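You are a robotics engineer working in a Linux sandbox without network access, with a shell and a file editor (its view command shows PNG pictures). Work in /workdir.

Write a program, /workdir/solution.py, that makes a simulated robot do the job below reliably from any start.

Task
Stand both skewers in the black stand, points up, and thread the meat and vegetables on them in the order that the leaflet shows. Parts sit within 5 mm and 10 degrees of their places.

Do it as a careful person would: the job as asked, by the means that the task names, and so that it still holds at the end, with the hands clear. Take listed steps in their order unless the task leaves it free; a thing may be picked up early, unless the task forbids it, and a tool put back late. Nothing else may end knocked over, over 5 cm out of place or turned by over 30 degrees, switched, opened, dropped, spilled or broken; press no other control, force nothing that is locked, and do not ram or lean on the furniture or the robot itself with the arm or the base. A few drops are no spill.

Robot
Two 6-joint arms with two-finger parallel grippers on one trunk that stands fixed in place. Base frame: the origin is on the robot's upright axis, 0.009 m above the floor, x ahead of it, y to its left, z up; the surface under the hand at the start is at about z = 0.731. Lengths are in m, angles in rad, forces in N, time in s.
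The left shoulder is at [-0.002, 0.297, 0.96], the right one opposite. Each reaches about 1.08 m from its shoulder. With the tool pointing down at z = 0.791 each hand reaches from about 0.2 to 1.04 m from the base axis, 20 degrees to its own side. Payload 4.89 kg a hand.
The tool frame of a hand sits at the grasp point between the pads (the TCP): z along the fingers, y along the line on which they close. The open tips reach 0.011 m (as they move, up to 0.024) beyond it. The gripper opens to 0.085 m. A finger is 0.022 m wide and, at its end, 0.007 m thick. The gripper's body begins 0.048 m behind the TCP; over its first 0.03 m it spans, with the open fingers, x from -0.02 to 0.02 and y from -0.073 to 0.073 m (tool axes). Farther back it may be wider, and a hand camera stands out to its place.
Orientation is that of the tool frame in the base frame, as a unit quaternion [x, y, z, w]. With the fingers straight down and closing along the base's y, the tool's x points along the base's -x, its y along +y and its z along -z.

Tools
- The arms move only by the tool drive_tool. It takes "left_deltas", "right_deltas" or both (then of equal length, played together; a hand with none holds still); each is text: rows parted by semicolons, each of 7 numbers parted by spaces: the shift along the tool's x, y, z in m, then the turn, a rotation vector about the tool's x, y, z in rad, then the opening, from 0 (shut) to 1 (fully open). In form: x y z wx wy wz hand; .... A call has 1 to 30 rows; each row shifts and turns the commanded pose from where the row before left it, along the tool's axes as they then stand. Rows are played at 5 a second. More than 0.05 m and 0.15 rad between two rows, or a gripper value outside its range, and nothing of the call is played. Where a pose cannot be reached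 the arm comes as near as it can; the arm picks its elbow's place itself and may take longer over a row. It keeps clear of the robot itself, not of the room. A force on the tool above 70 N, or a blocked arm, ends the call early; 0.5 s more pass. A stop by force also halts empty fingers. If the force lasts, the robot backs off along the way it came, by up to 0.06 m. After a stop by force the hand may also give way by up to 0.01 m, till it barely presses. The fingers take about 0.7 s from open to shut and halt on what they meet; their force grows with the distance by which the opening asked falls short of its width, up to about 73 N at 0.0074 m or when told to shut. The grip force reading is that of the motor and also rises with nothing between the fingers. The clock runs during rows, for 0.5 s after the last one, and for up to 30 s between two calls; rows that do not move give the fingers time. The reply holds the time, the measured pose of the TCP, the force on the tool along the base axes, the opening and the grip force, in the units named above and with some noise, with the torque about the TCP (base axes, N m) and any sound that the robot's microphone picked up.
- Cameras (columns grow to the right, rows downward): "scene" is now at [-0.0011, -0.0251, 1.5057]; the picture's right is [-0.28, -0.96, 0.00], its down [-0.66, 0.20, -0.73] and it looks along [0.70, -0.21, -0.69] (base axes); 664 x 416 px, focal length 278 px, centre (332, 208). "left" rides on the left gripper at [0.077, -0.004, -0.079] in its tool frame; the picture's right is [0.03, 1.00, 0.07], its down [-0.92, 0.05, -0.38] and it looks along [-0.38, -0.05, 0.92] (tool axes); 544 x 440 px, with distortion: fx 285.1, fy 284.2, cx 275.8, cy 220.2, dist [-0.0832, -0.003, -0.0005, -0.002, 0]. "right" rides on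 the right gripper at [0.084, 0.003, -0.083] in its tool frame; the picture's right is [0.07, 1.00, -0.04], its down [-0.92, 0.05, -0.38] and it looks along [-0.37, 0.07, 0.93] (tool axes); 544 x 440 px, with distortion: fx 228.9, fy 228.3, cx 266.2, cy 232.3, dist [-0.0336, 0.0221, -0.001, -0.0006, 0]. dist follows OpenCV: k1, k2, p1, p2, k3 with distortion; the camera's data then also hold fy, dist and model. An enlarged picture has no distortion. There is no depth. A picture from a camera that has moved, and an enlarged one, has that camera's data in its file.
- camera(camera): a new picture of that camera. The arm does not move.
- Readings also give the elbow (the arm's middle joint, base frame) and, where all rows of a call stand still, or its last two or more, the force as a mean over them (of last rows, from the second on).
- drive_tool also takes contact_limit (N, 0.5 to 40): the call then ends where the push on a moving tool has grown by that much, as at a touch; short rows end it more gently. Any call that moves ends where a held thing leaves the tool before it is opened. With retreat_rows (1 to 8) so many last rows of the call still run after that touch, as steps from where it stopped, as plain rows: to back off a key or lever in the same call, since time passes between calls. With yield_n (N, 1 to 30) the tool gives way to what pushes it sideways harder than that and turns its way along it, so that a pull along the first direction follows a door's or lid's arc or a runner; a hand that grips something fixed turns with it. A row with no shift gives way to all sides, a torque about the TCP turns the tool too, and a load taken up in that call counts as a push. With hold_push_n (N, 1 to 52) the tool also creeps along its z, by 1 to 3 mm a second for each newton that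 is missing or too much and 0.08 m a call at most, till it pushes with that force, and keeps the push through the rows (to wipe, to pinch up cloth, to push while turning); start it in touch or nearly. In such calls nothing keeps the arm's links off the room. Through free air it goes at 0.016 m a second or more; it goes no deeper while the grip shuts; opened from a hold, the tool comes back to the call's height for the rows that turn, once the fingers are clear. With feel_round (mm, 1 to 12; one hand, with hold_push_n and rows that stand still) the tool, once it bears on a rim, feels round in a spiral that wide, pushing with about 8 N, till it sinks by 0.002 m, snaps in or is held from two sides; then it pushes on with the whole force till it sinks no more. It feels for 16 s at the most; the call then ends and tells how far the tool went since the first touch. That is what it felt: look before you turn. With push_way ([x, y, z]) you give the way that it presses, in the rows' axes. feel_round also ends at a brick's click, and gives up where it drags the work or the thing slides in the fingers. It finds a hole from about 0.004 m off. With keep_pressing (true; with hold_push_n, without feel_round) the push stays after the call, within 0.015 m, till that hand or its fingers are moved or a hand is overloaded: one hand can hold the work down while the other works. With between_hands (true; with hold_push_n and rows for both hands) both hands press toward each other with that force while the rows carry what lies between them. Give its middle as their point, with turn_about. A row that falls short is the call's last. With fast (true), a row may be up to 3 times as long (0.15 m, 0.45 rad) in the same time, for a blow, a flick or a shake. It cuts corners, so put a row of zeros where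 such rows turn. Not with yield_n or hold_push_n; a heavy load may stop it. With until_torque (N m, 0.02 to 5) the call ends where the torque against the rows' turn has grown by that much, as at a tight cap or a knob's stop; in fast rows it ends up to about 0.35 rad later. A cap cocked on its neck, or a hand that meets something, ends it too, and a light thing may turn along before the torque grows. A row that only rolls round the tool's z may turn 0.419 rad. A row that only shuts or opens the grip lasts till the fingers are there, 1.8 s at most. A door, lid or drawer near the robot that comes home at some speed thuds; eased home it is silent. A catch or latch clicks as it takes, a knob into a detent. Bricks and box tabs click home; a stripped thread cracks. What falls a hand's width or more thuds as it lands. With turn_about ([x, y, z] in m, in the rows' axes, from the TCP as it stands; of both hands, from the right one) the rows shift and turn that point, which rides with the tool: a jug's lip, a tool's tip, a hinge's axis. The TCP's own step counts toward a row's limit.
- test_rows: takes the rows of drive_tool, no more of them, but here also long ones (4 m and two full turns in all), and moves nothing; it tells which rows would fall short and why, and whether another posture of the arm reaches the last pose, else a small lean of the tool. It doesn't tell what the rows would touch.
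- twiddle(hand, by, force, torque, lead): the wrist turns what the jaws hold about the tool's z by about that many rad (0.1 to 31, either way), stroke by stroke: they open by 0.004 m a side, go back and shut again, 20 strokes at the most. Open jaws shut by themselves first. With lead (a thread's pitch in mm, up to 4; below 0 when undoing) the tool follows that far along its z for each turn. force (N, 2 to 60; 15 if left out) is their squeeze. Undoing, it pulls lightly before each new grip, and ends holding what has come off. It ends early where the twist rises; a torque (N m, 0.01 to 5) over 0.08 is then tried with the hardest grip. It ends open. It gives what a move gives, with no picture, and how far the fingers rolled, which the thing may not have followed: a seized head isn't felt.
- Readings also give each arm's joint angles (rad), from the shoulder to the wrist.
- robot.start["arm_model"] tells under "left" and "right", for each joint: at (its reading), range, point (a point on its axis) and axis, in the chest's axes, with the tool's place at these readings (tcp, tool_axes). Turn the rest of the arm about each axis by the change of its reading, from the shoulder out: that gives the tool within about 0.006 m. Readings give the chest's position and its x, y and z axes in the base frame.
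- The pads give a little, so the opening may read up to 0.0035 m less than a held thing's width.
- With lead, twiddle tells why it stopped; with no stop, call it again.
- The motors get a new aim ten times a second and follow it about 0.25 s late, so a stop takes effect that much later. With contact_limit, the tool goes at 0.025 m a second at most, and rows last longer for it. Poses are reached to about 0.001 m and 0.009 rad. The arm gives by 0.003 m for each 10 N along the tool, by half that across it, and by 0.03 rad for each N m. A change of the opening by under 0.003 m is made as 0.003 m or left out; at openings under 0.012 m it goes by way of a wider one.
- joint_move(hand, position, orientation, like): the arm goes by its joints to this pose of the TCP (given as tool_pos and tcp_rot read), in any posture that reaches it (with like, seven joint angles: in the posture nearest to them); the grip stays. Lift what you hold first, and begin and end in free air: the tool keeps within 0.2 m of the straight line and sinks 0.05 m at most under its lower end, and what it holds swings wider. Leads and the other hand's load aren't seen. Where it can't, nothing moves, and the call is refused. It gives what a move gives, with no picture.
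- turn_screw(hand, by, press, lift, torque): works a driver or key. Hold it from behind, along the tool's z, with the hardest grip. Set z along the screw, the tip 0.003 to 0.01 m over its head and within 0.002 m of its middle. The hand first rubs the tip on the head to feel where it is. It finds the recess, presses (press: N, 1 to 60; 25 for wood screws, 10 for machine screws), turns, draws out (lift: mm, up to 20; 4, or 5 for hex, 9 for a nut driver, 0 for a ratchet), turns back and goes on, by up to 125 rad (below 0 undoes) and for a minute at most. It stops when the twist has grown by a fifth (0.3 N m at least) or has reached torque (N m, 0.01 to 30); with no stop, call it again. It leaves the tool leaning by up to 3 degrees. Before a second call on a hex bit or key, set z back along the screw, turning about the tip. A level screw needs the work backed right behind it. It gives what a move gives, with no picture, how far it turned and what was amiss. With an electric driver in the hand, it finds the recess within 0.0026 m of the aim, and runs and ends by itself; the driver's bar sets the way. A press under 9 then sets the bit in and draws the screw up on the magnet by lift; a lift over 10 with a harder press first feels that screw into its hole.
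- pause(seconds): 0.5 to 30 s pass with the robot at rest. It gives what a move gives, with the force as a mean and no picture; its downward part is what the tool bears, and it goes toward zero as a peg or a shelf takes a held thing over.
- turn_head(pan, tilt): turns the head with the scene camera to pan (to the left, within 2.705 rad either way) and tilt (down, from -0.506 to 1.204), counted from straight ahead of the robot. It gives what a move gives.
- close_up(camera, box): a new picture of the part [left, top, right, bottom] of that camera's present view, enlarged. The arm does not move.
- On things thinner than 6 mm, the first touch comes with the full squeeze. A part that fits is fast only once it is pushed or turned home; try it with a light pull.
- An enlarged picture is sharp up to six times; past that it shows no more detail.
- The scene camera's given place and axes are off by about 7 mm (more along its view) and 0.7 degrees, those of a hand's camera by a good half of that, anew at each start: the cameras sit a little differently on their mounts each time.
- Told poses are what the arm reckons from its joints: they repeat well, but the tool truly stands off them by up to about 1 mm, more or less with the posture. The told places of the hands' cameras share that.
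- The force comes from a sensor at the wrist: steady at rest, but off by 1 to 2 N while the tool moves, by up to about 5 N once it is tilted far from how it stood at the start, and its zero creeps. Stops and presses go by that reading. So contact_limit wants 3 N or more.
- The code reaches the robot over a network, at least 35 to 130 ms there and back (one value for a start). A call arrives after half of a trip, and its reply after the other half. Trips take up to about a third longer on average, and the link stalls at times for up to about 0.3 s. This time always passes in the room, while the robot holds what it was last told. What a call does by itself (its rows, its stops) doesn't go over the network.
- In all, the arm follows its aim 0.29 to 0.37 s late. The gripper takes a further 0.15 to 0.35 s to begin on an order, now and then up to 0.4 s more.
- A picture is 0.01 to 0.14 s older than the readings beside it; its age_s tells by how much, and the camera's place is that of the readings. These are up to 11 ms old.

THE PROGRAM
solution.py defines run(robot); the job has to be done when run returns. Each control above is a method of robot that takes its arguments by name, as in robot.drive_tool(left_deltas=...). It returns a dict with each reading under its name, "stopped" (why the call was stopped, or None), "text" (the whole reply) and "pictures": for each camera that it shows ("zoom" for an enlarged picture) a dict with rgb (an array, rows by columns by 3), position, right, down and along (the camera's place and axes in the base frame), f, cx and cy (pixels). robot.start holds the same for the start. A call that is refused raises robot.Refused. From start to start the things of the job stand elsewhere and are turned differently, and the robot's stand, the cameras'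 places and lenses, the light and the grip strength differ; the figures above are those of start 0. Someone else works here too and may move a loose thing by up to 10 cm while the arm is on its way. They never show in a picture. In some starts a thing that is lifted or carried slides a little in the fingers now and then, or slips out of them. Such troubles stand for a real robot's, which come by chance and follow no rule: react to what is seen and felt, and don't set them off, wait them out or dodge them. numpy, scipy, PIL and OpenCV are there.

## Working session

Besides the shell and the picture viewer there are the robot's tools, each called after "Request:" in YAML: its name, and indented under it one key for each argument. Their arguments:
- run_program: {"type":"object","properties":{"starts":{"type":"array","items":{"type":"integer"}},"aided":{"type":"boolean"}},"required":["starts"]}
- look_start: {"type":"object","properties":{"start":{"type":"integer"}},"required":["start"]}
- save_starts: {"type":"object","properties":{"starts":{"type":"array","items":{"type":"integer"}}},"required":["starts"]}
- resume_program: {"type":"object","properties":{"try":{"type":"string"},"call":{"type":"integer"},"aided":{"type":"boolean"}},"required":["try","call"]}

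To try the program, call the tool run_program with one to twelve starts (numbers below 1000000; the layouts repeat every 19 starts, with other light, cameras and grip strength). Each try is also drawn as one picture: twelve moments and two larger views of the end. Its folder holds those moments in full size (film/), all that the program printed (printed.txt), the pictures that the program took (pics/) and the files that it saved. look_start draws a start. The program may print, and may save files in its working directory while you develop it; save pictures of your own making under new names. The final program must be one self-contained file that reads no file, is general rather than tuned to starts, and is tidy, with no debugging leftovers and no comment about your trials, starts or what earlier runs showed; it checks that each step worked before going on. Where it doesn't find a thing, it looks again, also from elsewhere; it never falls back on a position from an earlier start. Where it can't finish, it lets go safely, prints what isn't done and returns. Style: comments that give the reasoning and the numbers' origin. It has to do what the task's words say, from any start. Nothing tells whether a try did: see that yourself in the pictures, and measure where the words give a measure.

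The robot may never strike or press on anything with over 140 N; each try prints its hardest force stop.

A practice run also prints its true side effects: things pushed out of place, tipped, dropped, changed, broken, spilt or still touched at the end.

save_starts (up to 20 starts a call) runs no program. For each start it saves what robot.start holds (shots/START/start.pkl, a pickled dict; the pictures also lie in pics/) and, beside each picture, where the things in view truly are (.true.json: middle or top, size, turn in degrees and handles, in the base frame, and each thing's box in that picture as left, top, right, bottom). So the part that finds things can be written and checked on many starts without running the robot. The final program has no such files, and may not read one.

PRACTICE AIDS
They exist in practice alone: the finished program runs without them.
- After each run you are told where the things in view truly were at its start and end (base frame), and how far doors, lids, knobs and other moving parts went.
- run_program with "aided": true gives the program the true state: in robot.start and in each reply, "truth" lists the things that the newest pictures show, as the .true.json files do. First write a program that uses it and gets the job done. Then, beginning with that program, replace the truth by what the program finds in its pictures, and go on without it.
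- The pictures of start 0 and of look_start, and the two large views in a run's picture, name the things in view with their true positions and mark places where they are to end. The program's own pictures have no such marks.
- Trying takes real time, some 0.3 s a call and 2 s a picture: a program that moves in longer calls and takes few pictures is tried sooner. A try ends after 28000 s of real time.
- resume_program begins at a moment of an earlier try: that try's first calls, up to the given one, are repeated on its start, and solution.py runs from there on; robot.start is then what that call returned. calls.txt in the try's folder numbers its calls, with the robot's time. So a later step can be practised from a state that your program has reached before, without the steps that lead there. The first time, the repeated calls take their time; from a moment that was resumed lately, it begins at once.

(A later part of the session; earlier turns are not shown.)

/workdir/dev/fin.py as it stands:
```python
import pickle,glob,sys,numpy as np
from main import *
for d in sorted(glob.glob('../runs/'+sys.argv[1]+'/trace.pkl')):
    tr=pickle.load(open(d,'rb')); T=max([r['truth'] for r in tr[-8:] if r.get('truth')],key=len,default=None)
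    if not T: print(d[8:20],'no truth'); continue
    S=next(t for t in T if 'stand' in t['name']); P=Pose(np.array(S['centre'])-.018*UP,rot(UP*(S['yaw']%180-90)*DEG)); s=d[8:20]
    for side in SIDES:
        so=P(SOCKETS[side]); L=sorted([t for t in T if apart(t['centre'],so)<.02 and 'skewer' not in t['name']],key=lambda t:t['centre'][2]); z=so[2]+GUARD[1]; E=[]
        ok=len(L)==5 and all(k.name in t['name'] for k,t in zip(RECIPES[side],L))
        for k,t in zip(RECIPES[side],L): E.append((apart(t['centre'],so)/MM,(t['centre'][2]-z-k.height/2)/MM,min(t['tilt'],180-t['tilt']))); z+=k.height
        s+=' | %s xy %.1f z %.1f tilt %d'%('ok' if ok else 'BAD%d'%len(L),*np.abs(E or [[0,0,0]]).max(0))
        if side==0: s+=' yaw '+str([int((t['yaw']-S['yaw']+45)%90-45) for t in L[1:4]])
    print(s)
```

Request:
run_program:
  starts: [494,495,497,499,501,502,505,508,509,510,511,512]
  aided: true

```text
start 494: the program ran to its end; ended at 1745 s after 1275 calls; force stops 0; side effects: none; picture: runs/045_start494/film.png
truly, at the start (base frame, m): skewer stand middle [0.874, -0.188, 0.749], turned -102.0 degrees; steel skewer middle [0.685, -0.169, 0.758], turned 172.0 degrees; steel skewer middle [0.748, -0.177, 0.758], turned -176.0 degrees; red onion round middle [0.916, -0.496, 0.739], turned 24.0 degrees; lamb cube middle [0.781, 0.137, 0.745], turned -162.0 degrees; green pepper chunk middle [0.722, -0.564, 0.751], turned -19.0 degrees; lamb cube middle [0.681, -0.01, 0.745], turned 63.0 degrees; small tomato middle [0.927, -0.652, 0.747], turned -102.0 degrees; aubergine round middle [0.695, -0.513, 0.754], turned -8.0 degrees; kofte ball middle [0.828, -0.004, 0.753], turned 148.0 degrees; aubergine round middle [0.757, -0.352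, 0.754], turned 172.0 degrees; kofte ball middle [0.933, -0.031, 0.748], turned -121.0 degrees; small tomato middle [0.919, -0.581, 0.747], turned 91.0 degrees; skewer rest middle [0.719, -0.152, 0.746], turned -103.0 degrees; meat board middle [0.906, 0.083, 0.736], turned -92.0 degrees; vegetable board middle [0.765, -0.457, 0.736], turned -99.0 degrees
truly, at the end (base frame, m): skewer stand middle [0.874, -0.188, 0.749], turned -102.0 degrees; steel skewer middle [0.886, -0.135, 0.853], turned 71.0 degrees; steel skewer middle [0.862, -0.242, 0.853], turned 64.0 degrees; red onion round middle [0.886, -0.135, 0.81], turned 36.0 degrees; lamb cube middle [0.886, -0.134, 0.88], turned 168.0 degrees; green pepper chunk middle [0.885, -0.136, 0.856], turned -12.0 degrees; lamb cube middle [0.885, -0.136, 0.832], turned 78.0 degrees; small tomato middle [0.886, -0.133, 0.91], turned -39.0 degrees; aubergine round middle [0.862, -0.241, 0.865], turned 15.0 degrees; kofte ball middle [0.862, -0.243, 0.84], turned 131.0 degrees; aubergine round middle [0.863, -0.241, 0.815], turned 175.0 degrees; kofte ball middle [0.863, -0.241, 0.89], turned -96.0 degrees; small tomato middle [0.861, -0.241, 0.918], turned 113.0 degrees
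1744.1 ! end; real 1.64e+03 cpu 42.3

start 495: the program ran to its end; ended at 2163 s after 1637 calls; force stops 0; side effects: none; picture: runs/045_start495/film.png
truly, at the start (base frame, m): skewer stand middle [0.883, -0.041, 0.764], turned 120.0 degrees; steel skewer middle [0.684, -0.044, 0.773], turned -170.0 degrees; steel skewer middle [0.744, -0.039, 0.773], turned -170.0 degrees; red onion round middle [0.92, -0.233, 0.764], turned -29.0 degrees; lamb cube middle [0.655, 0.18, 0.76], turned -22.0 degrees; green pepper chunk middle [1.027, -0.303, 0.756], turned -73.0 degrees; lamb cube middle [0.791, 0.131, 0.765], turned 73.0 degrees; small tomato middle [0.625, -0.119, 0.762], turned -141.0 degrees; aubergine round middle [0.707, -0.299, 0.759], turned -110.0 degrees; kofte ball middle [0.6, 0.043, 0.758], turned 141.0 degrees; aubergine round middle [0.935, -0.397, 0.769], turned -13.0 degrees; kofte ball middle [0.626, 0.262, 0.758], turned -142.0 degrees; small tomato middle [0.82, -0.431, 0.772], turned 3.0 degrees; skewer rest middle [0.712, -0.017, 0.761], turned -85.0 degrees; meat board middle [0.826, 0.25, 0.751], turned -85.0 degrees
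truly, at the end (base frame, m): skewer stand middle [0.883, -0.041, 0.764], turned 120.0 degrees; steel skewer middle [0.855, 0.007, 0.868], turned 81.0 degrees; steel skewer middle [0.911, -0.088, 0.868], turned 70.0 degrees; red onion round middle [0.855, 0.007, 0.825], turned -12.0 degrees; lamb cube middle [0.856, 0.008, 0.847], turned -59.0 degrees; green pepper chunk middle [0.855, 0.007, 0.871], turned -59.0 degrees; lamb cube middle [0.856, 0.006, 0.895], turned 130.0 degrees; small tomato middle [0.854, 0.007, 0.925], turned -135.0 degrees; aubergine round middle [0.911, -0.088, 0.83], turned -94.0 degrees; kofte ball middle [0.911, -0.089, 0.905], turned 128.0 degrees; aubergine round middle [0.911, -0.088, 0.88], turned -28.0 degrees; kofte ball middle [0.912, -0.087, 0.855], turned -167.0 degrees; small tomato middle [0.91, -0.088, 0.933], turned 29.0 degrees
1405.9 ! SETBACK thread_next (0) no lamb is where one seemed to be 
2162.6 ! end; real 1.92e+03 cpu 45.2

start 497: the program ran to its end; ended at 1660 s after 1195 calls; force stops 0; side effects: none; picture: runs/045_start497/film.png
truly, at the start (base frame, m): skewer stand middle [0.846, -0.235, 0.752], turned -91.0 degrees; steel skewer middle [0.615, -0.226, 0.761], turned 176.0 degrees; steel skewer middle [0.68, -0.218, 0.761], turned -171.0 degrees; red onion round middle [0.754, -0.715, 0.742], turned -170.0 degrees; lamb cube middle [0.708, 0.039, 0.758], turned 9.0 degrees; green pepper chunk middle [0.597, -0.38, 0.744], turned -124.0 degrees; lamb cube middle [0.796, -0.488, 0.758], turned -58.0 degrees; small tomato middle [0.674, -0.488, 0.75], turned -59.0 degrees; aubergine round middle [0.899, -0.535, 0.757], turned 100.0 degrees; kofte ball middle [0.904, -0.051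, 0.746], turned -50.0 degrees; aubergine round middle [0.82, -0.402, 0.757], turned 178.0 degrees; kofte ball middle [0.985, 0.135, 0.746], turned 6.0 degrees; small tomato middle [0.695, -0.015, 0.76], turned 25.0 degrees; meat board middle [0.729, 0.033, 0.739], turned -79.0 degrees; skewer rest middle [0.648, -0.195, 0.749], turned -86.0 degrees
truly, at the end (base frame, m): skewer stand middle [0.846, -0.235, 0.752], turned -91.0 degrees; steel skewer middle [0.847, -0.181, 0.856], turned 68.0 degrees; steel skewer middle [0.844, -0.291, 0.856], turned 61.0 degrees; red onion round middle [0.848, -0.181, 0.813], turned -132.0 degrees; lamb cube middle [0.847, -0.18, 0.883], turned 1.0 degrees; green pepper chunk middle [0.848, -0.18, 0.859], turned -92.0 degrees; lamb cube middle [0.845, -0.181, 0.835], turned -6.0 degrees; small tomato middle [0.847, -0.181, 0.913], turned -31.0 degrees; aubergine round middle [0.845, -0.291, 0.868], turned 123.0 degrees; kofte ball middle [0.844, -0.29, 0.843], turned -66.0 degrees; aubergine round middle [0.845, -0.291, 0.818], turned -169.0 degrees; kofte ball middle [0.845, -0.29, 0.893], turned -21.0 degrees; small tomato middle [0.845, -0.291, 0.921], turned 9.0 degrees
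1659.0 ! end; real 1.48e+03 cpu 43.3

start 499: the program ran to its end; ended at 1786 s after 1347 calls; force stops 0; side effects: none; picture: runs/045_start499/film.png
truly, at the start (base frame, m): skewer stand middle [0.894, -0.078, 0.75], turned -85.0 degrees; steel skewer middle [0.655, -0.106, 0.759], turned 174.0 degrees; steel skewer middle [0.713, -0.118, 0.759], turned 174.0 degrees; red onion round middle [0.753, -0.331, 0.75], turned 161.0 degrees; lamb cube middle [0.919, 0.083, 0.75], turned -19.0 degrees; green pepper chunk middle [0.916, -0.232, 0.742], turned 17.0 degrees; lamb cube middle [0.833, 0.235, 0.756], turned 179.0 degrees; small tomato middle [0.862, -0.574, 0.748], turned 75.0 degrees; aubergine round middle [0.998, -0.392, 0.745], turned 154.0 degrees; kofte ball middle [0.676, 0.062, 0.744], turned 158.0 degrees; aubergine round middle [0.712, -0.42, 0.745], turned -101.0 degrees; kofte ball middle [0.93, 0.297, 0.744], turned -80.0 degrees; small tomato middle [0.881, -0.456, 0.758], turned -32.0 degrees; meat board middle [0.82, 0.173, 0.737], turned -95.0 degrees; skewer rest middle [0.689, -0.088, 0.747], turned -101.0 degrees; vegetable board middle [0.838, -0.385, 0.737], turned -74.0 degrees
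truly, at the end (base frame, m): skewer stand middle [0.894, -0.078, 0.75], turned -86.0 degrees; steel skewer middle [0.889, -0.023, 0.854], turned 73.0 degrees; steel skewer middle [0.898, -0.132, 0.854], turned 72.0 degrees; red onion round middle [0.889, -0.023, 0.81], turned -179.0 degrees; lamb cube middle [0.89, -0.022, 0.88], turned -7.0 degrees; green pepper chunk middle [0.888, -0.023, 0.856], turned 4.0 degrees; lamb cube middle [0.889, -0.023, 0.832], turned -175.0 degrees; small tomato middle [0.89, -0.022, 0.91], turned 115.0 degrees; aubergine round middle [0.898, -0.132, 0.865], turned 179.0 degrees; kofte ball middle [0.899, -0.132, 0.89], turned 142.0 degrees; aubergine round middle [0.898, -0.132, 0.815], turned -77.0 degrees; kofte ball middle [0.899, -0.132, 0.84], turned -110.0 degrees; small tomato middle [0.899, -0.132, 0.918], turned -8.0 degrees
1785.3 ! end; real 1.64e+03 cpu 44.3

start 501: the program ran to its end; ended at 2113 s after 1535 calls; force stops 0; side effects: none; picture: runs/045_start501/film.png
truly, at the start (base frame, m): skewer stand middle [0.935, -0.132, 0.752], turned -98.0 degrees; steel skewer middle [0.68, -0.128, 0.761], turned -160.0 degrees; steel skewer middle [0.738, -0.137, 0.761], turned -180.0 degrees; red onion round middle [0.736, -0.52, 0.742], turned -67.0 degrees; lamb cube middle [0.933, -0.506, 0.758], turned 81.0 degrees; green pepper chunk middle [0.81, -0.223, 0.744], turned 171.0 degrees; lamb cube middle [0.9, 0.233, 0.758], turned -85.0 degrees; small tomato middle [0.733, -0.369, 0.75], turned -119.0 degrees; aubergine round middle [0.919, -0.608, 0.747], turned -46.0 degrees; kofte ball middle [0.769, 0.028, 0.746], turned -150.0 degrees; aubergine round middle [0.85, -0.404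, 0.757], turned 18.0 degrees; kofte ball middle [0.72, 0.106, 0.746], turned 42.0 degrees; small tomato middle [0.823, 0.146, 0.76], turned -29.0 degrees; skewer rest middle [0.703, -0.111, 0.749], turned -88.0 degrees; vegetable board middle [0.885, -0.4, 0.739], turned -92.0 degrees; meat board middle [0.903, 0.154, 0.739], turned -87.0 degrees
truly, at the end (base frame, m): skewer stand middle [0.935, -0.132, 0.752], turned -98.0 degrees; steel skewer middle [0.943, -0.077, 0.856], turned 65.0 degrees; steel skewer middle [0.927, -0.187, 0.856], turned 69.0 degrees; red onion round middle [0.943, -0.077, 0.813], turned -41.0 degrees; lamb cube middle [0.942, -0.078, 0.882], turned 175.0 degrees; green pepper chunk middle [0.944, -0.077, 0.858], turned 166.0 degrees; lamb cube middle [0.943, -0.076, 0.835], turned -97.0 degrees; small tomato middle [0.942, -0.078, 0.912], turned -104.0 degrees; aubergine round middle [0.925, -0.186, 0.868], turned -20.0 degrees; kofte ball middle [0.927, -0.187, 0.843], turned -154.0 degrees; aubergine round middle [0.926, -0.187, 0.818], turned 34.0 degrees; kofte ball middle [0.927, -0.186, 0.893], turned 18.0 degrees; small tomato middle [0.927, -0.186, 0.921], turned -52.0 degrees
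2112.4 ! end; real 1.93e+03 cpu 43.5

start 502: the program ran to its end; ended at 1833 s after 1342 calls; force stops 0; side effects: none; picture: runs/045_start502/film.png
truly, at the start (base frame, m): skewer stand middle [0.857, -0.078, 0.753], turned -88.0 degrees; steel skewer middle [0.689, -0.081, 0.762], turned -3.0 degrees; steel skewer middle [0.752, -0.091, 0.762], turned -173.0 degrees; red onion round middle [0.972, -0.408, 0.743], turned 29.0 degrees; lamb cube middle [0.718, 0.202, 0.749], turned 71.0 degrees; green pepper chunk middle [0.949, -0.206, 0.745], turned -110.0 degrees; lamb cube middle [0.665, 0.101, 0.749], turned -39.0 degrees; small tomato middle [0.656, -0.284, 0.751], turned 116.0 degrees; kofte ball middle [0.888, 0.26, 0.757], turned -100.0 degrees; aubergine round middle [0.832, -0.369, 0.758], turned 94.0 degrees; kofte ball middle [0.831, 0.333, 0.747], turned -19.0 degrees; small tomato middle [0.763, -0.321, 0.761], turned 20.0 degrees; vegetable board middle [0.809, -0.435, 0.74], turned -95.0 degrees; skewer rest middle [0.713, -0.059, 0.75], turned -94.0 degrees; meat board middle [0.891, 0.179, 0.74], turned -90.0 degrees
truly, at the end (base frame, m): skewer stand middle [0.857, -0.077, 0.753], turned -88.0 degrees; steel skewer middle [0.859, -0.133, 0.857], turned 71.0 degrees; steel skewer middle [0.856, -0.023, 0.857], turned 75.0 degrees; red onion round middle [0.857, -0.023, 0.814], turned 65.0 degrees; lamb cube middle [0.857, -0.023, 0.884], turned 92.0 degrees; green pepper chunk middle [0.856, -0.023, 0.86], turned -88.0 degrees; lamb cube middle [0.857, -0.022, 0.836], turned -87.0 degrees; small tomato middle [0.856, -0.023, 0.914], turned 132.0 degrees; aubergine round middle [0.86, -0.133, 0.869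], turned -117.0 degrees; kofte ball middle [0.86, -0.132, 0.844], turned -114.0 degrees; aubergine round middle [0.859, -0.131, 0.819], turned 145.0 degrees; kofte ball middle [0.86, -0.132, 0.894], turned -33.0 degrees; small tomato middle [0.86, -0.132, 0.922], turned 31.0 degrees
1831.9 ! end; real 1.66e+03 cpu 43.7

start 505: the program ran to its end; ended at 2054 s after 1502 calls; force stops 0; side effects: none; picture: runs/045_start505/film.png
truly, at the start (base frame, m): skewer stand middle [0.872, -0.002, 0.762], turned -75.0 degrees; steel skewer middle [0.66, -0.064, 0.771], turned -160.0 degrees; steel skewer middle [0.718, -0.049, 0.771], turned -160.0 degrees; red onion round middle [0.693, -0.223, 0.752], turned 72.0 degrees; lamb cube middle [0.946, 0.333, 0.758], turned 93.0 degrees; green pepper chunk middle [0.738, -0.27, 0.76], turned 73.0 degrees; lamb cube middle [0.674, 0.126, 0.758], turned -137.0 degrees; small tomato middle [0.984, -0.215, 0.76], turned 22.0 degrees; aubergine round middle [0.859, -0.362, 0.767], turned 17.0 degrees; kofte ball middle [0.707, 0.308, 0.761], turned 74.0 degrees; aubergine round middle [0.704, -0.502, 0.757], turned 53.0 degrees; kofte ball middle [0.775, 0.367, 0.761], turned -48.0 degrees; small tomato middle [0.679, -0.301, 0.76], turned 39.0 degrees; skewer rest middle [0.683, -0.033, 0.759], turned -75.0 degrees; vegetable board middle [0.865, -0.34, 0.749], turned -78.0 degrees; meat board middle [0.84, 0.272, 0.749], turned -64.0 degrees
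truly, at the end (base frame, m): skewer stand middle [0.872, -0.002, 0.762], turned -75.0 degrees; steel skewer middle [0.858, 0.051, 0.866], turned 78.0 degrees; steel skewer middle [0.886, -0.055, 0.866], turned 76.0 degrees; red onion round middle [0.857, 0.051, 0.823], turned 113.0 degrees; lamb cube middle [0.858, 0.052, 0.845], turned 112.0 degrees; green pepper chunk middle [0.858, 0.051, 0.869], turned -77.0 degrees; lamb cube middle [0.858, 0.051, 0.893], turned -164.0 degrees; small tomato middle [0.886, -0.056, 0.931], turned 37.0 degrees; aubergine round middle [0.885, -0.055, 0.828], turned 42.0 degrees; kofte ball middle [0.886, -0.055, 0.853], turned -144.0 degrees; aubergine round middle [0.885, -0.054, 0.878], turned 89.0 degrees; kofte ball middle [0.886, -0.054, 0.903], turned -113.0 degrees; small tomato middle [0.858, 0.051, 0.923], turned 79.0 degrees
2053.1 ! end; real 1.89e+03 cpu 44.7

start 508: the program ran to its end; ended at 1618 s after 1174 calls; force stops 0; side effects: none; picture: runs/045_start508/film.png
truly, at the start (base frame, m): skewer stand middle [0.911, -0.098, 0.757], turned -82.0 degrees; steel skewer middle [0.699, -0.029, 0.766], turned -161.0 degrees; steel skewer middle [0.744, -0.041, 0.766], turned -173.0 degrees; red onion round middle [0.694, -0.314, 0.747], turned -47.0 degrees; lamb cube middle [0.815, 0.069, 0.753], turned -11.0 degrees; green pepper chunk middle [0.7, -0.555, 0.749], turned 154.0 degrees; lamb cube middle [0.782, -0.403, 0.763], turned 2.0 degrees; small tomato middle [0.849, 0.295, 0.765], turned 90.0 degrees; aubergine round middle [0.924, -0.404, 0.762], turned -21.0 degrees; kofte ball middle [0.631, -0.035, 0.751], turned 92.0 degrees; aubergine round middle [0.668, -0.476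, 0.752], turned 67.0 degrees; kofte ball middle [0.8, 0.222, 0.761], turned 130.0 degrees; small tomato middle [0.7, -0.25, 0.755], turned -173.0 degrees; skewer rest middle [0.72, -0.009, 0.754], turned -92.0 degrees; vegetable board middle [0.852, -0.395, 0.744], turned -78.0 degrees; meat board middle [0.845, 0.233, 0.744], turned -93.0 degrees
truly, at the end (base frame, m): skewer stand middle [0.911, -0.098, 0.757], turned -82.0 degrees; steel skewer middle [0.919, -0.153, 0.861], turned 71.0 degrees; steel skewer middle [0.903, -0.044, 0.861], turned 72.0 degrees; red onion round middle [0.902, -0.044, 0.818], turned -33.0 degrees; lamb cube middle [0.902, -0.044, 0.84], turned 10.0 degrees; green pepper chunk middle [0.903, -0.043, 0.864], turned -172.0 degrees; lamb cube middle [0.903, -0.045, 0.887], turned 9.0 degrees; small tomato middle [0.918, -0.153, 0.926], turned 63.0 degrees; aubergine round middle [0.919, -0.154, 0.873], turned 3.0 degrees; kofte ball middle [0.92, -0.153, 0.848], turned 85.0 degrees; aubergine round middle [0.919, -0.152, 0.823], turned 100.0 degrees; kofte ball middle [0.919, -0.152, 0.898], turned 108.0 degrees; small tomato middle [0.903, -0.043, 0.917], turned -155.0 degrees
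1617.1 ! end; real 1.45e+03 cpu 43.8

start 509: the program ran to its end; ended at 1796 s after 1217 calls; force stops 0; side effects: none; picture: runs/045_start509/film.png
truly, at the start (base frame, m): skewer stand middle [0.879, -0.196, 0.755], turned -93.0 degrees; steel skewer middle [0.628, -0.305, 0.764], turned 165.0 degrees; steel skewer middle [0.693, -0.308, 0.764], turned -179.0 degrees; red onion round middle [0.804, 0.167, 0.755], turned 160.0 degrees; lamb cube middle [0.616, 0.01, 0.751], turned -170.0 degrees; green pepper chunk middle [0.66, -0.45, 0.747], turned 90.0 degrees; lamb cube middle [0.683, 0.02, 0.751], turned 77.0 degrees; small tomato middle [0.643, -0.562, 0.753], turned -65.0 degrees; aubergine round middle [0.884, -0.635, 0.76], turned -134.0 degrees; kofte ball middle [0.997, 0.041, 0.749], turned -80.0 degrees; aubergine round middle [0.908, -0.568, 0.76], turned 39.0 degrees; kofte ball middle [0.808, -0.464, 0.759], turned -177.0 degrees; small tomato middle [0.963, -0.363, 0.753], turned -5.0 degrees; skewer rest middle [0.665, -0.281, 0.752], turned -95.0 degrees; vegetable board middle [0.855, -0.556, 0.742], turned -105.0 degrees
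truly, at the end (base frame, m): skewer stand middle [0.879, -0.196, 0.755], turned -93.0 degrees; steel skewer middle [0.883, -0.141, 0.859], turned 71.0 degrees; steel skewer middle [0.876, -0.251, 0.859], turned 65.0 degrees; red onion round middle [0.882, -0.141, 0.815], turned 141.0 degrees; lamb cube middle [0.882, -0.141, 0.885], turned 176.0 degrees; green pepper chunk middle [0.883, -0.141, 0.861], turned 85.0 degrees; lamb cube middle [0.884, -0.141, 0.837], turned 88.0 degrees; small tomato middle [0.875, -0.251, 0.923], turned -28.0 degrees; aubergine round middle [0.877, -0.25, 0.87], turned -108.0 degrees; kofte ball middle [0.876, -0.251, 0.895], turned -93.0 degrees; aubergine round middle [0.876, -0.25, 0.82], turned 66.0 degrees; kofte ball middle [0.877, -0.25, 0.845], turned -161.0 degrees; small tomato middle [0.882, -0.141, 0.915], turned 6.0 degrees
1794.8 ! end; real 1.57e+03 cpu 43.8

start 510: the program ran to its end; ended at 1682 s after 1201 calls; force stops 0; side effects: none; picture: runs/045_start510/film.png
truly, at the start (base frame, m): skewer stand middle [0.911, -0.069, 0.76], turned -74.0 degrees; steel skewer middle [0.716, -0.135, 0.769], turned -115.0 degrees; steel skewer middle [0.769, -0.096, 0.769], turned -147.0 degrees; red onion round middle [0.714, -0.287, 0.75], turned 34.0 degrees; lamb cube middle [0.661, 0.046, 0.756], turned 55.0 degrees; green pepper chunk middle [0.808, 0.153, 0.762], turned -138.0 degrees; lamb cube middle [0.848, -0.379, 0.766], turned -75.0 degrees; small tomato middle [1.026, -0.436, 0.758], turned -103.0 degrees; aubergine round middle [0.691, -0.372, 0.755], turned 19.0 degrees; kofte ball middle [0.73, 0.073, 0.759], turned -83.0 degrees; aubergine round middle [0.905, -0.517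, 0.765], turned -45.0 degrees; kofte ball middle [0.789, 0.226, 0.764], turned -151.0 degrees; small tomato middle [0.75, -0.551, 0.758], turned 41.0 degrees; meat board middle [0.812, 0.184, 0.747], turned -93.0 degrees; skewer rest middle [0.731, -0.088, 0.757], turned -63.0 degrees
truly, at the end (base frame, m): skewer stand middle [0.911, -0.069, 0.76], turned -74.0 degrees; steel skewer middle [0.896, -0.016, 0.864], turned 74.0 degrees; steel skewer middle [0.927, -0.122, 0.864], turned 68.0 degrees; red onion round middle [0.895, -0.016, 0.821], turned 55.0 degrees; lamb cube middle [0.896, -0.017, 0.891], turned 19.0 degrees; green pepper chunk middle [0.895, -0.017, 0.867], turned -166.0 degrees; lamb cube middle [0.897, -0.015, 0.843], turned -67.0 degrees; small tomato middle [0.926, -0.122, 0.929], turned -87.0 degrees; aubergine round middle [0.926, -0.122, 0.826], turned 36.0 degrees; kofte ball middle [0.927, -0.123, 0.901], turned -27.0 degrees; aubergine round middle [0.926, -0.121, 0.876], turned -19.0 degrees; kofte ball middle [0.928, -0.121, 0.851], turned -175.0 degrees; small tomato middle [0.897, -0.016, 0.921], turned 82.0 degrees
1681.0 ! end; real 1.52e+03 cpu 45.5

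start 511: the program ran to its end; ended at 1778 s after 1304 calls; force stops 0; side effects: none; picture: runs/045_start511/film.png
truly, at the start (base frame, m): skewer stand middle [0.888, -0.199, 0.752], turned 96.0 degrees; steel skewer middle [0.689, -0.135, 0.761], turned -172.0 degrees; steel skewer middle [0.74, -0.141, 0.761], turned -178.0 degrees; red onion round middle [0.91, -0.541, 0.752], turned -160.0 degrees; lamb cube middle [0.734, -0.427, 0.758], turned 47.0 degrees; green pepper chunk middle [0.954, 0.062, 0.754], turned -147.0 degrees; lamb cube middle [0.869, 0.11, 0.758], turned -105.0 degrees; small tomato middle [0.913, -0.398, 0.75], turned -155.0 degrees; aubergine round middle [0.777, -0.639, 0.757], turned -19.0 degrees; kofte ball middle [0.663, 0.044, 0.746], turned 164.0 degrees; aubergine round middle [0.66, -0.417, 0.747], turned 39.0 degrees; kofte ball middle [0.889, -0.023, 0.746], turned -3.0 degrees; small tomato middle [0.627, -0.297, 0.75], turned -131.0 degrees; vegetable board middle [0.826, -0.5, 0.739], turned -77.0 degrees; skewer rest middle [0.711, -0.115, 0.749], turned -93.0 degrees
truly, at the end (base frame, m): skewer stand middle [0.888, -0.199, 0.752], turned 96.0 degrees; steel skewer middle [0.882, -0.144, 0.856], turned 71.0 degrees; steel skewer middle [0.894, -0.253, 0.856], turned 65.0 degrees; red onion round middle [0.881, -0.145, 0.813], turned -128.0 degrees; lamb cube middle [0.883, -0.145, 0.883], turned 97.0 degrees; green pepper chunk middle [0.881, -0.144, 0.859], turned -176.0 degrees; lamb cube middle [0.881, -0.145, 0.835], turned -83.0 degrees; small tomato middle [0.895, -0.253, 0.921], turned -154.0 degrees; aubergine round middle [0.893, -0.252, 0.868], turned 13.0 degrees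; kofte ball middle [0.895, -0.254, 0.893], turned 135.0 degrees; aubergine round middle [0.893, -0.254, 0.818], turned 50.0 degrees; kofte ball middle [0.893, -0.253, 0.843], turned 36.0 degrees; small tomato middle [0.882, -0.144, 0.913], turned -121.0 degrees
1777.2 ! end; real 1.71e+03 cpu 46.1

start 512: the program ran to its end; ended at 2224 s after 1585 calls; force stops 0; side effects: none; picture: runs/045_start512/film.png
truly, at the start (base frame, m): skewer stand middle [0.876, -0.257, 0.753], turned -85.0 degrees; steel skewer middle [0.704, -0.252, 0.762], turned 180.0 degrees; steel skewer middle [0.764, -0.257, 0.762], turned 180.0 degrees; red onion round middle [0.946, -0.704, 0.743], turned 77.0 degrees; lamb cube middle [0.67, -0.015, 0.749], turned 124.0 degrees; green pepper chunk middle [0.992, -0.368, 0.745], turned -9.0 degrees; lamb cube middle [0.772, 0.123, 0.749], turned 170.0 degrees; small tomato middle [0.714, -0.761, 0.751], turned -43.0 degrees; aubergine round middle [0.812, -0.432, 0.758], turned 46.0 degrees; kofte ball middle [0.811, -0.019, 0.757], turned 169.0 degrees; aubergine round middle [0.893, -0.819, 0.748], turned -29.0 degrees; kofte ball middle [0.706, -0.085, 0.747], turned -27.0 degrees; small tomato middle [0.841, -0.501, 0.761], turned 65.0 degrees; vegetable board middle [0.794, -0.555, 0.74], turned -73.0 degrees; skewer rest middle [0.736, -0.23, 0.75], turned -96.0 degrees; meat board middle [0.895, 0.028, 0.74], turned -29.0 degrees
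truly, at the end (base frame, m): skewer stand middle [0.876, -0.257, 0.753], turned -85.0 degrees; steel skewer middle [0.871, -0.202, 0.857], turned 67.0 degrees; steel skewer middle [0.88, -0.312, 0.857], turned 60.0 degrees; red onion round middle [0.873, -0.202, 0.814], turned 116.0 degrees; lamb cube middle [0.872, -0.204, 0.836], turned 104.0 degrees; green pepper chunk middle [0.873, -0.202, 0.86], turned 7.0 degrees; lamb cube middle [0.871, -0.202, 0.884], turned -180.0 degrees; small tomato middle [0.871, -0.202, 0.914], turned 7.0 degrees; aubergine round middle [0.88, -0.313, 0.819], turned 50.0 degrees; kofte ball middle [0.881, -0.312, 0.844], turned 144.0 degrees; aubergine round middle [0.88, -0.312, 0.869], turned -5.0 degrees; kofte ball middle [0.88, -0.312, 0.894], turned -83.0 degrees; small tomato middle [0.88, -0.312, 0.922], turned 80.0 degrees
2222.4 ! end; real 1.98e+03 cpu 41.6
```

```bash
cd /workdir/dev; python fin.py '045*'
```

```text
045_start494 | ok xy 1.9 z 0.0 tilt 0 yaw [0, 0, 0] | ok xy 1.8 z 0.0 tilt 0
045_start495 | ok xy 1.5 z 0.0 tilt 0 yaw [1, 1, 10] | ok xy 2.2 z 0.0 tilt 0
045_start497 | ok xy 2.2 z 0.0 tilt 0 yaw [-5, -1, 2] | ok xy 1.0 z 0.0 tilt 0
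045_start499 | ok xy 2.2 z 1.0 tilt 0 yaw [1, 0, -11] | ok xy 1.5 z 1.0 tilt 0
045_start501 | ok xy 1.6 z 1.0 tilt 0 yaw [1, -6, 3] | ok xy 2.4 z 0.0 tilt 0
045_start502 | ok xy 2.1 z 0.0 tilt 0 yaw [1, 0, 0] | ok xy 1.5 z 0.0 tilt 0
045_start505 | ok xy 0.9 z 0.0 tilt 0 yaw [7, -2, 1] | ok xy 1.7 z 0.0 tilt 0
045_start508 | ok xy 1.5 z 1.0 tilt 0 yaw [2, 0, 1] | ok xy 1.6 z 0.0 tilt 0
045_start509 | ok xy 2.1 z 1.0 tilt 0 yaw [1, -2, -1] | ok xy 1.3 z 1.0 tilt 0
045_start510 | ok xy 1.6 z 0.0 tilt 0 yaw [7, -2, 3] | ok xy 2.0 z 0.0 tilt 0
045_start511 | ok xy 1.4 z 0.0 tilt 0 yaw [1, -2, 1] | ok xy 1.9 z 0.0 tilt 0
045_start512 | ok xy 2.0 z 0.0 tilt 0 yaw [9, 2, -5] | ok xy 1.4 z 0.0 tilt 0
```

```bash
cd /workdir; ls dev/parts; wc -l dev/parts/*.py
```

```text
10_geometry.py
15_things.py
20_robot.py
30_calib.py
40_fit.py
50_find.py
60_table.py
70_plan.py
75_look.py
78_held.py
80_cook.py
  102 dev/parts/10_geometry.py
   73 dev/parts/15_things.py
  264 dev/parts/20_robot.py
   61 dev/parts/30_calib.py
  104 dev/parts/40_fit.py
  228 dev/parts/50_find.py
  202 dev/parts/60_table.py
  172 dev/parts/70_plan.py
  135 dev/parts/75_look.py
   64 dev/parts/78_held.py
  279 dev/parts/80_cook.py
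 1684 total
```

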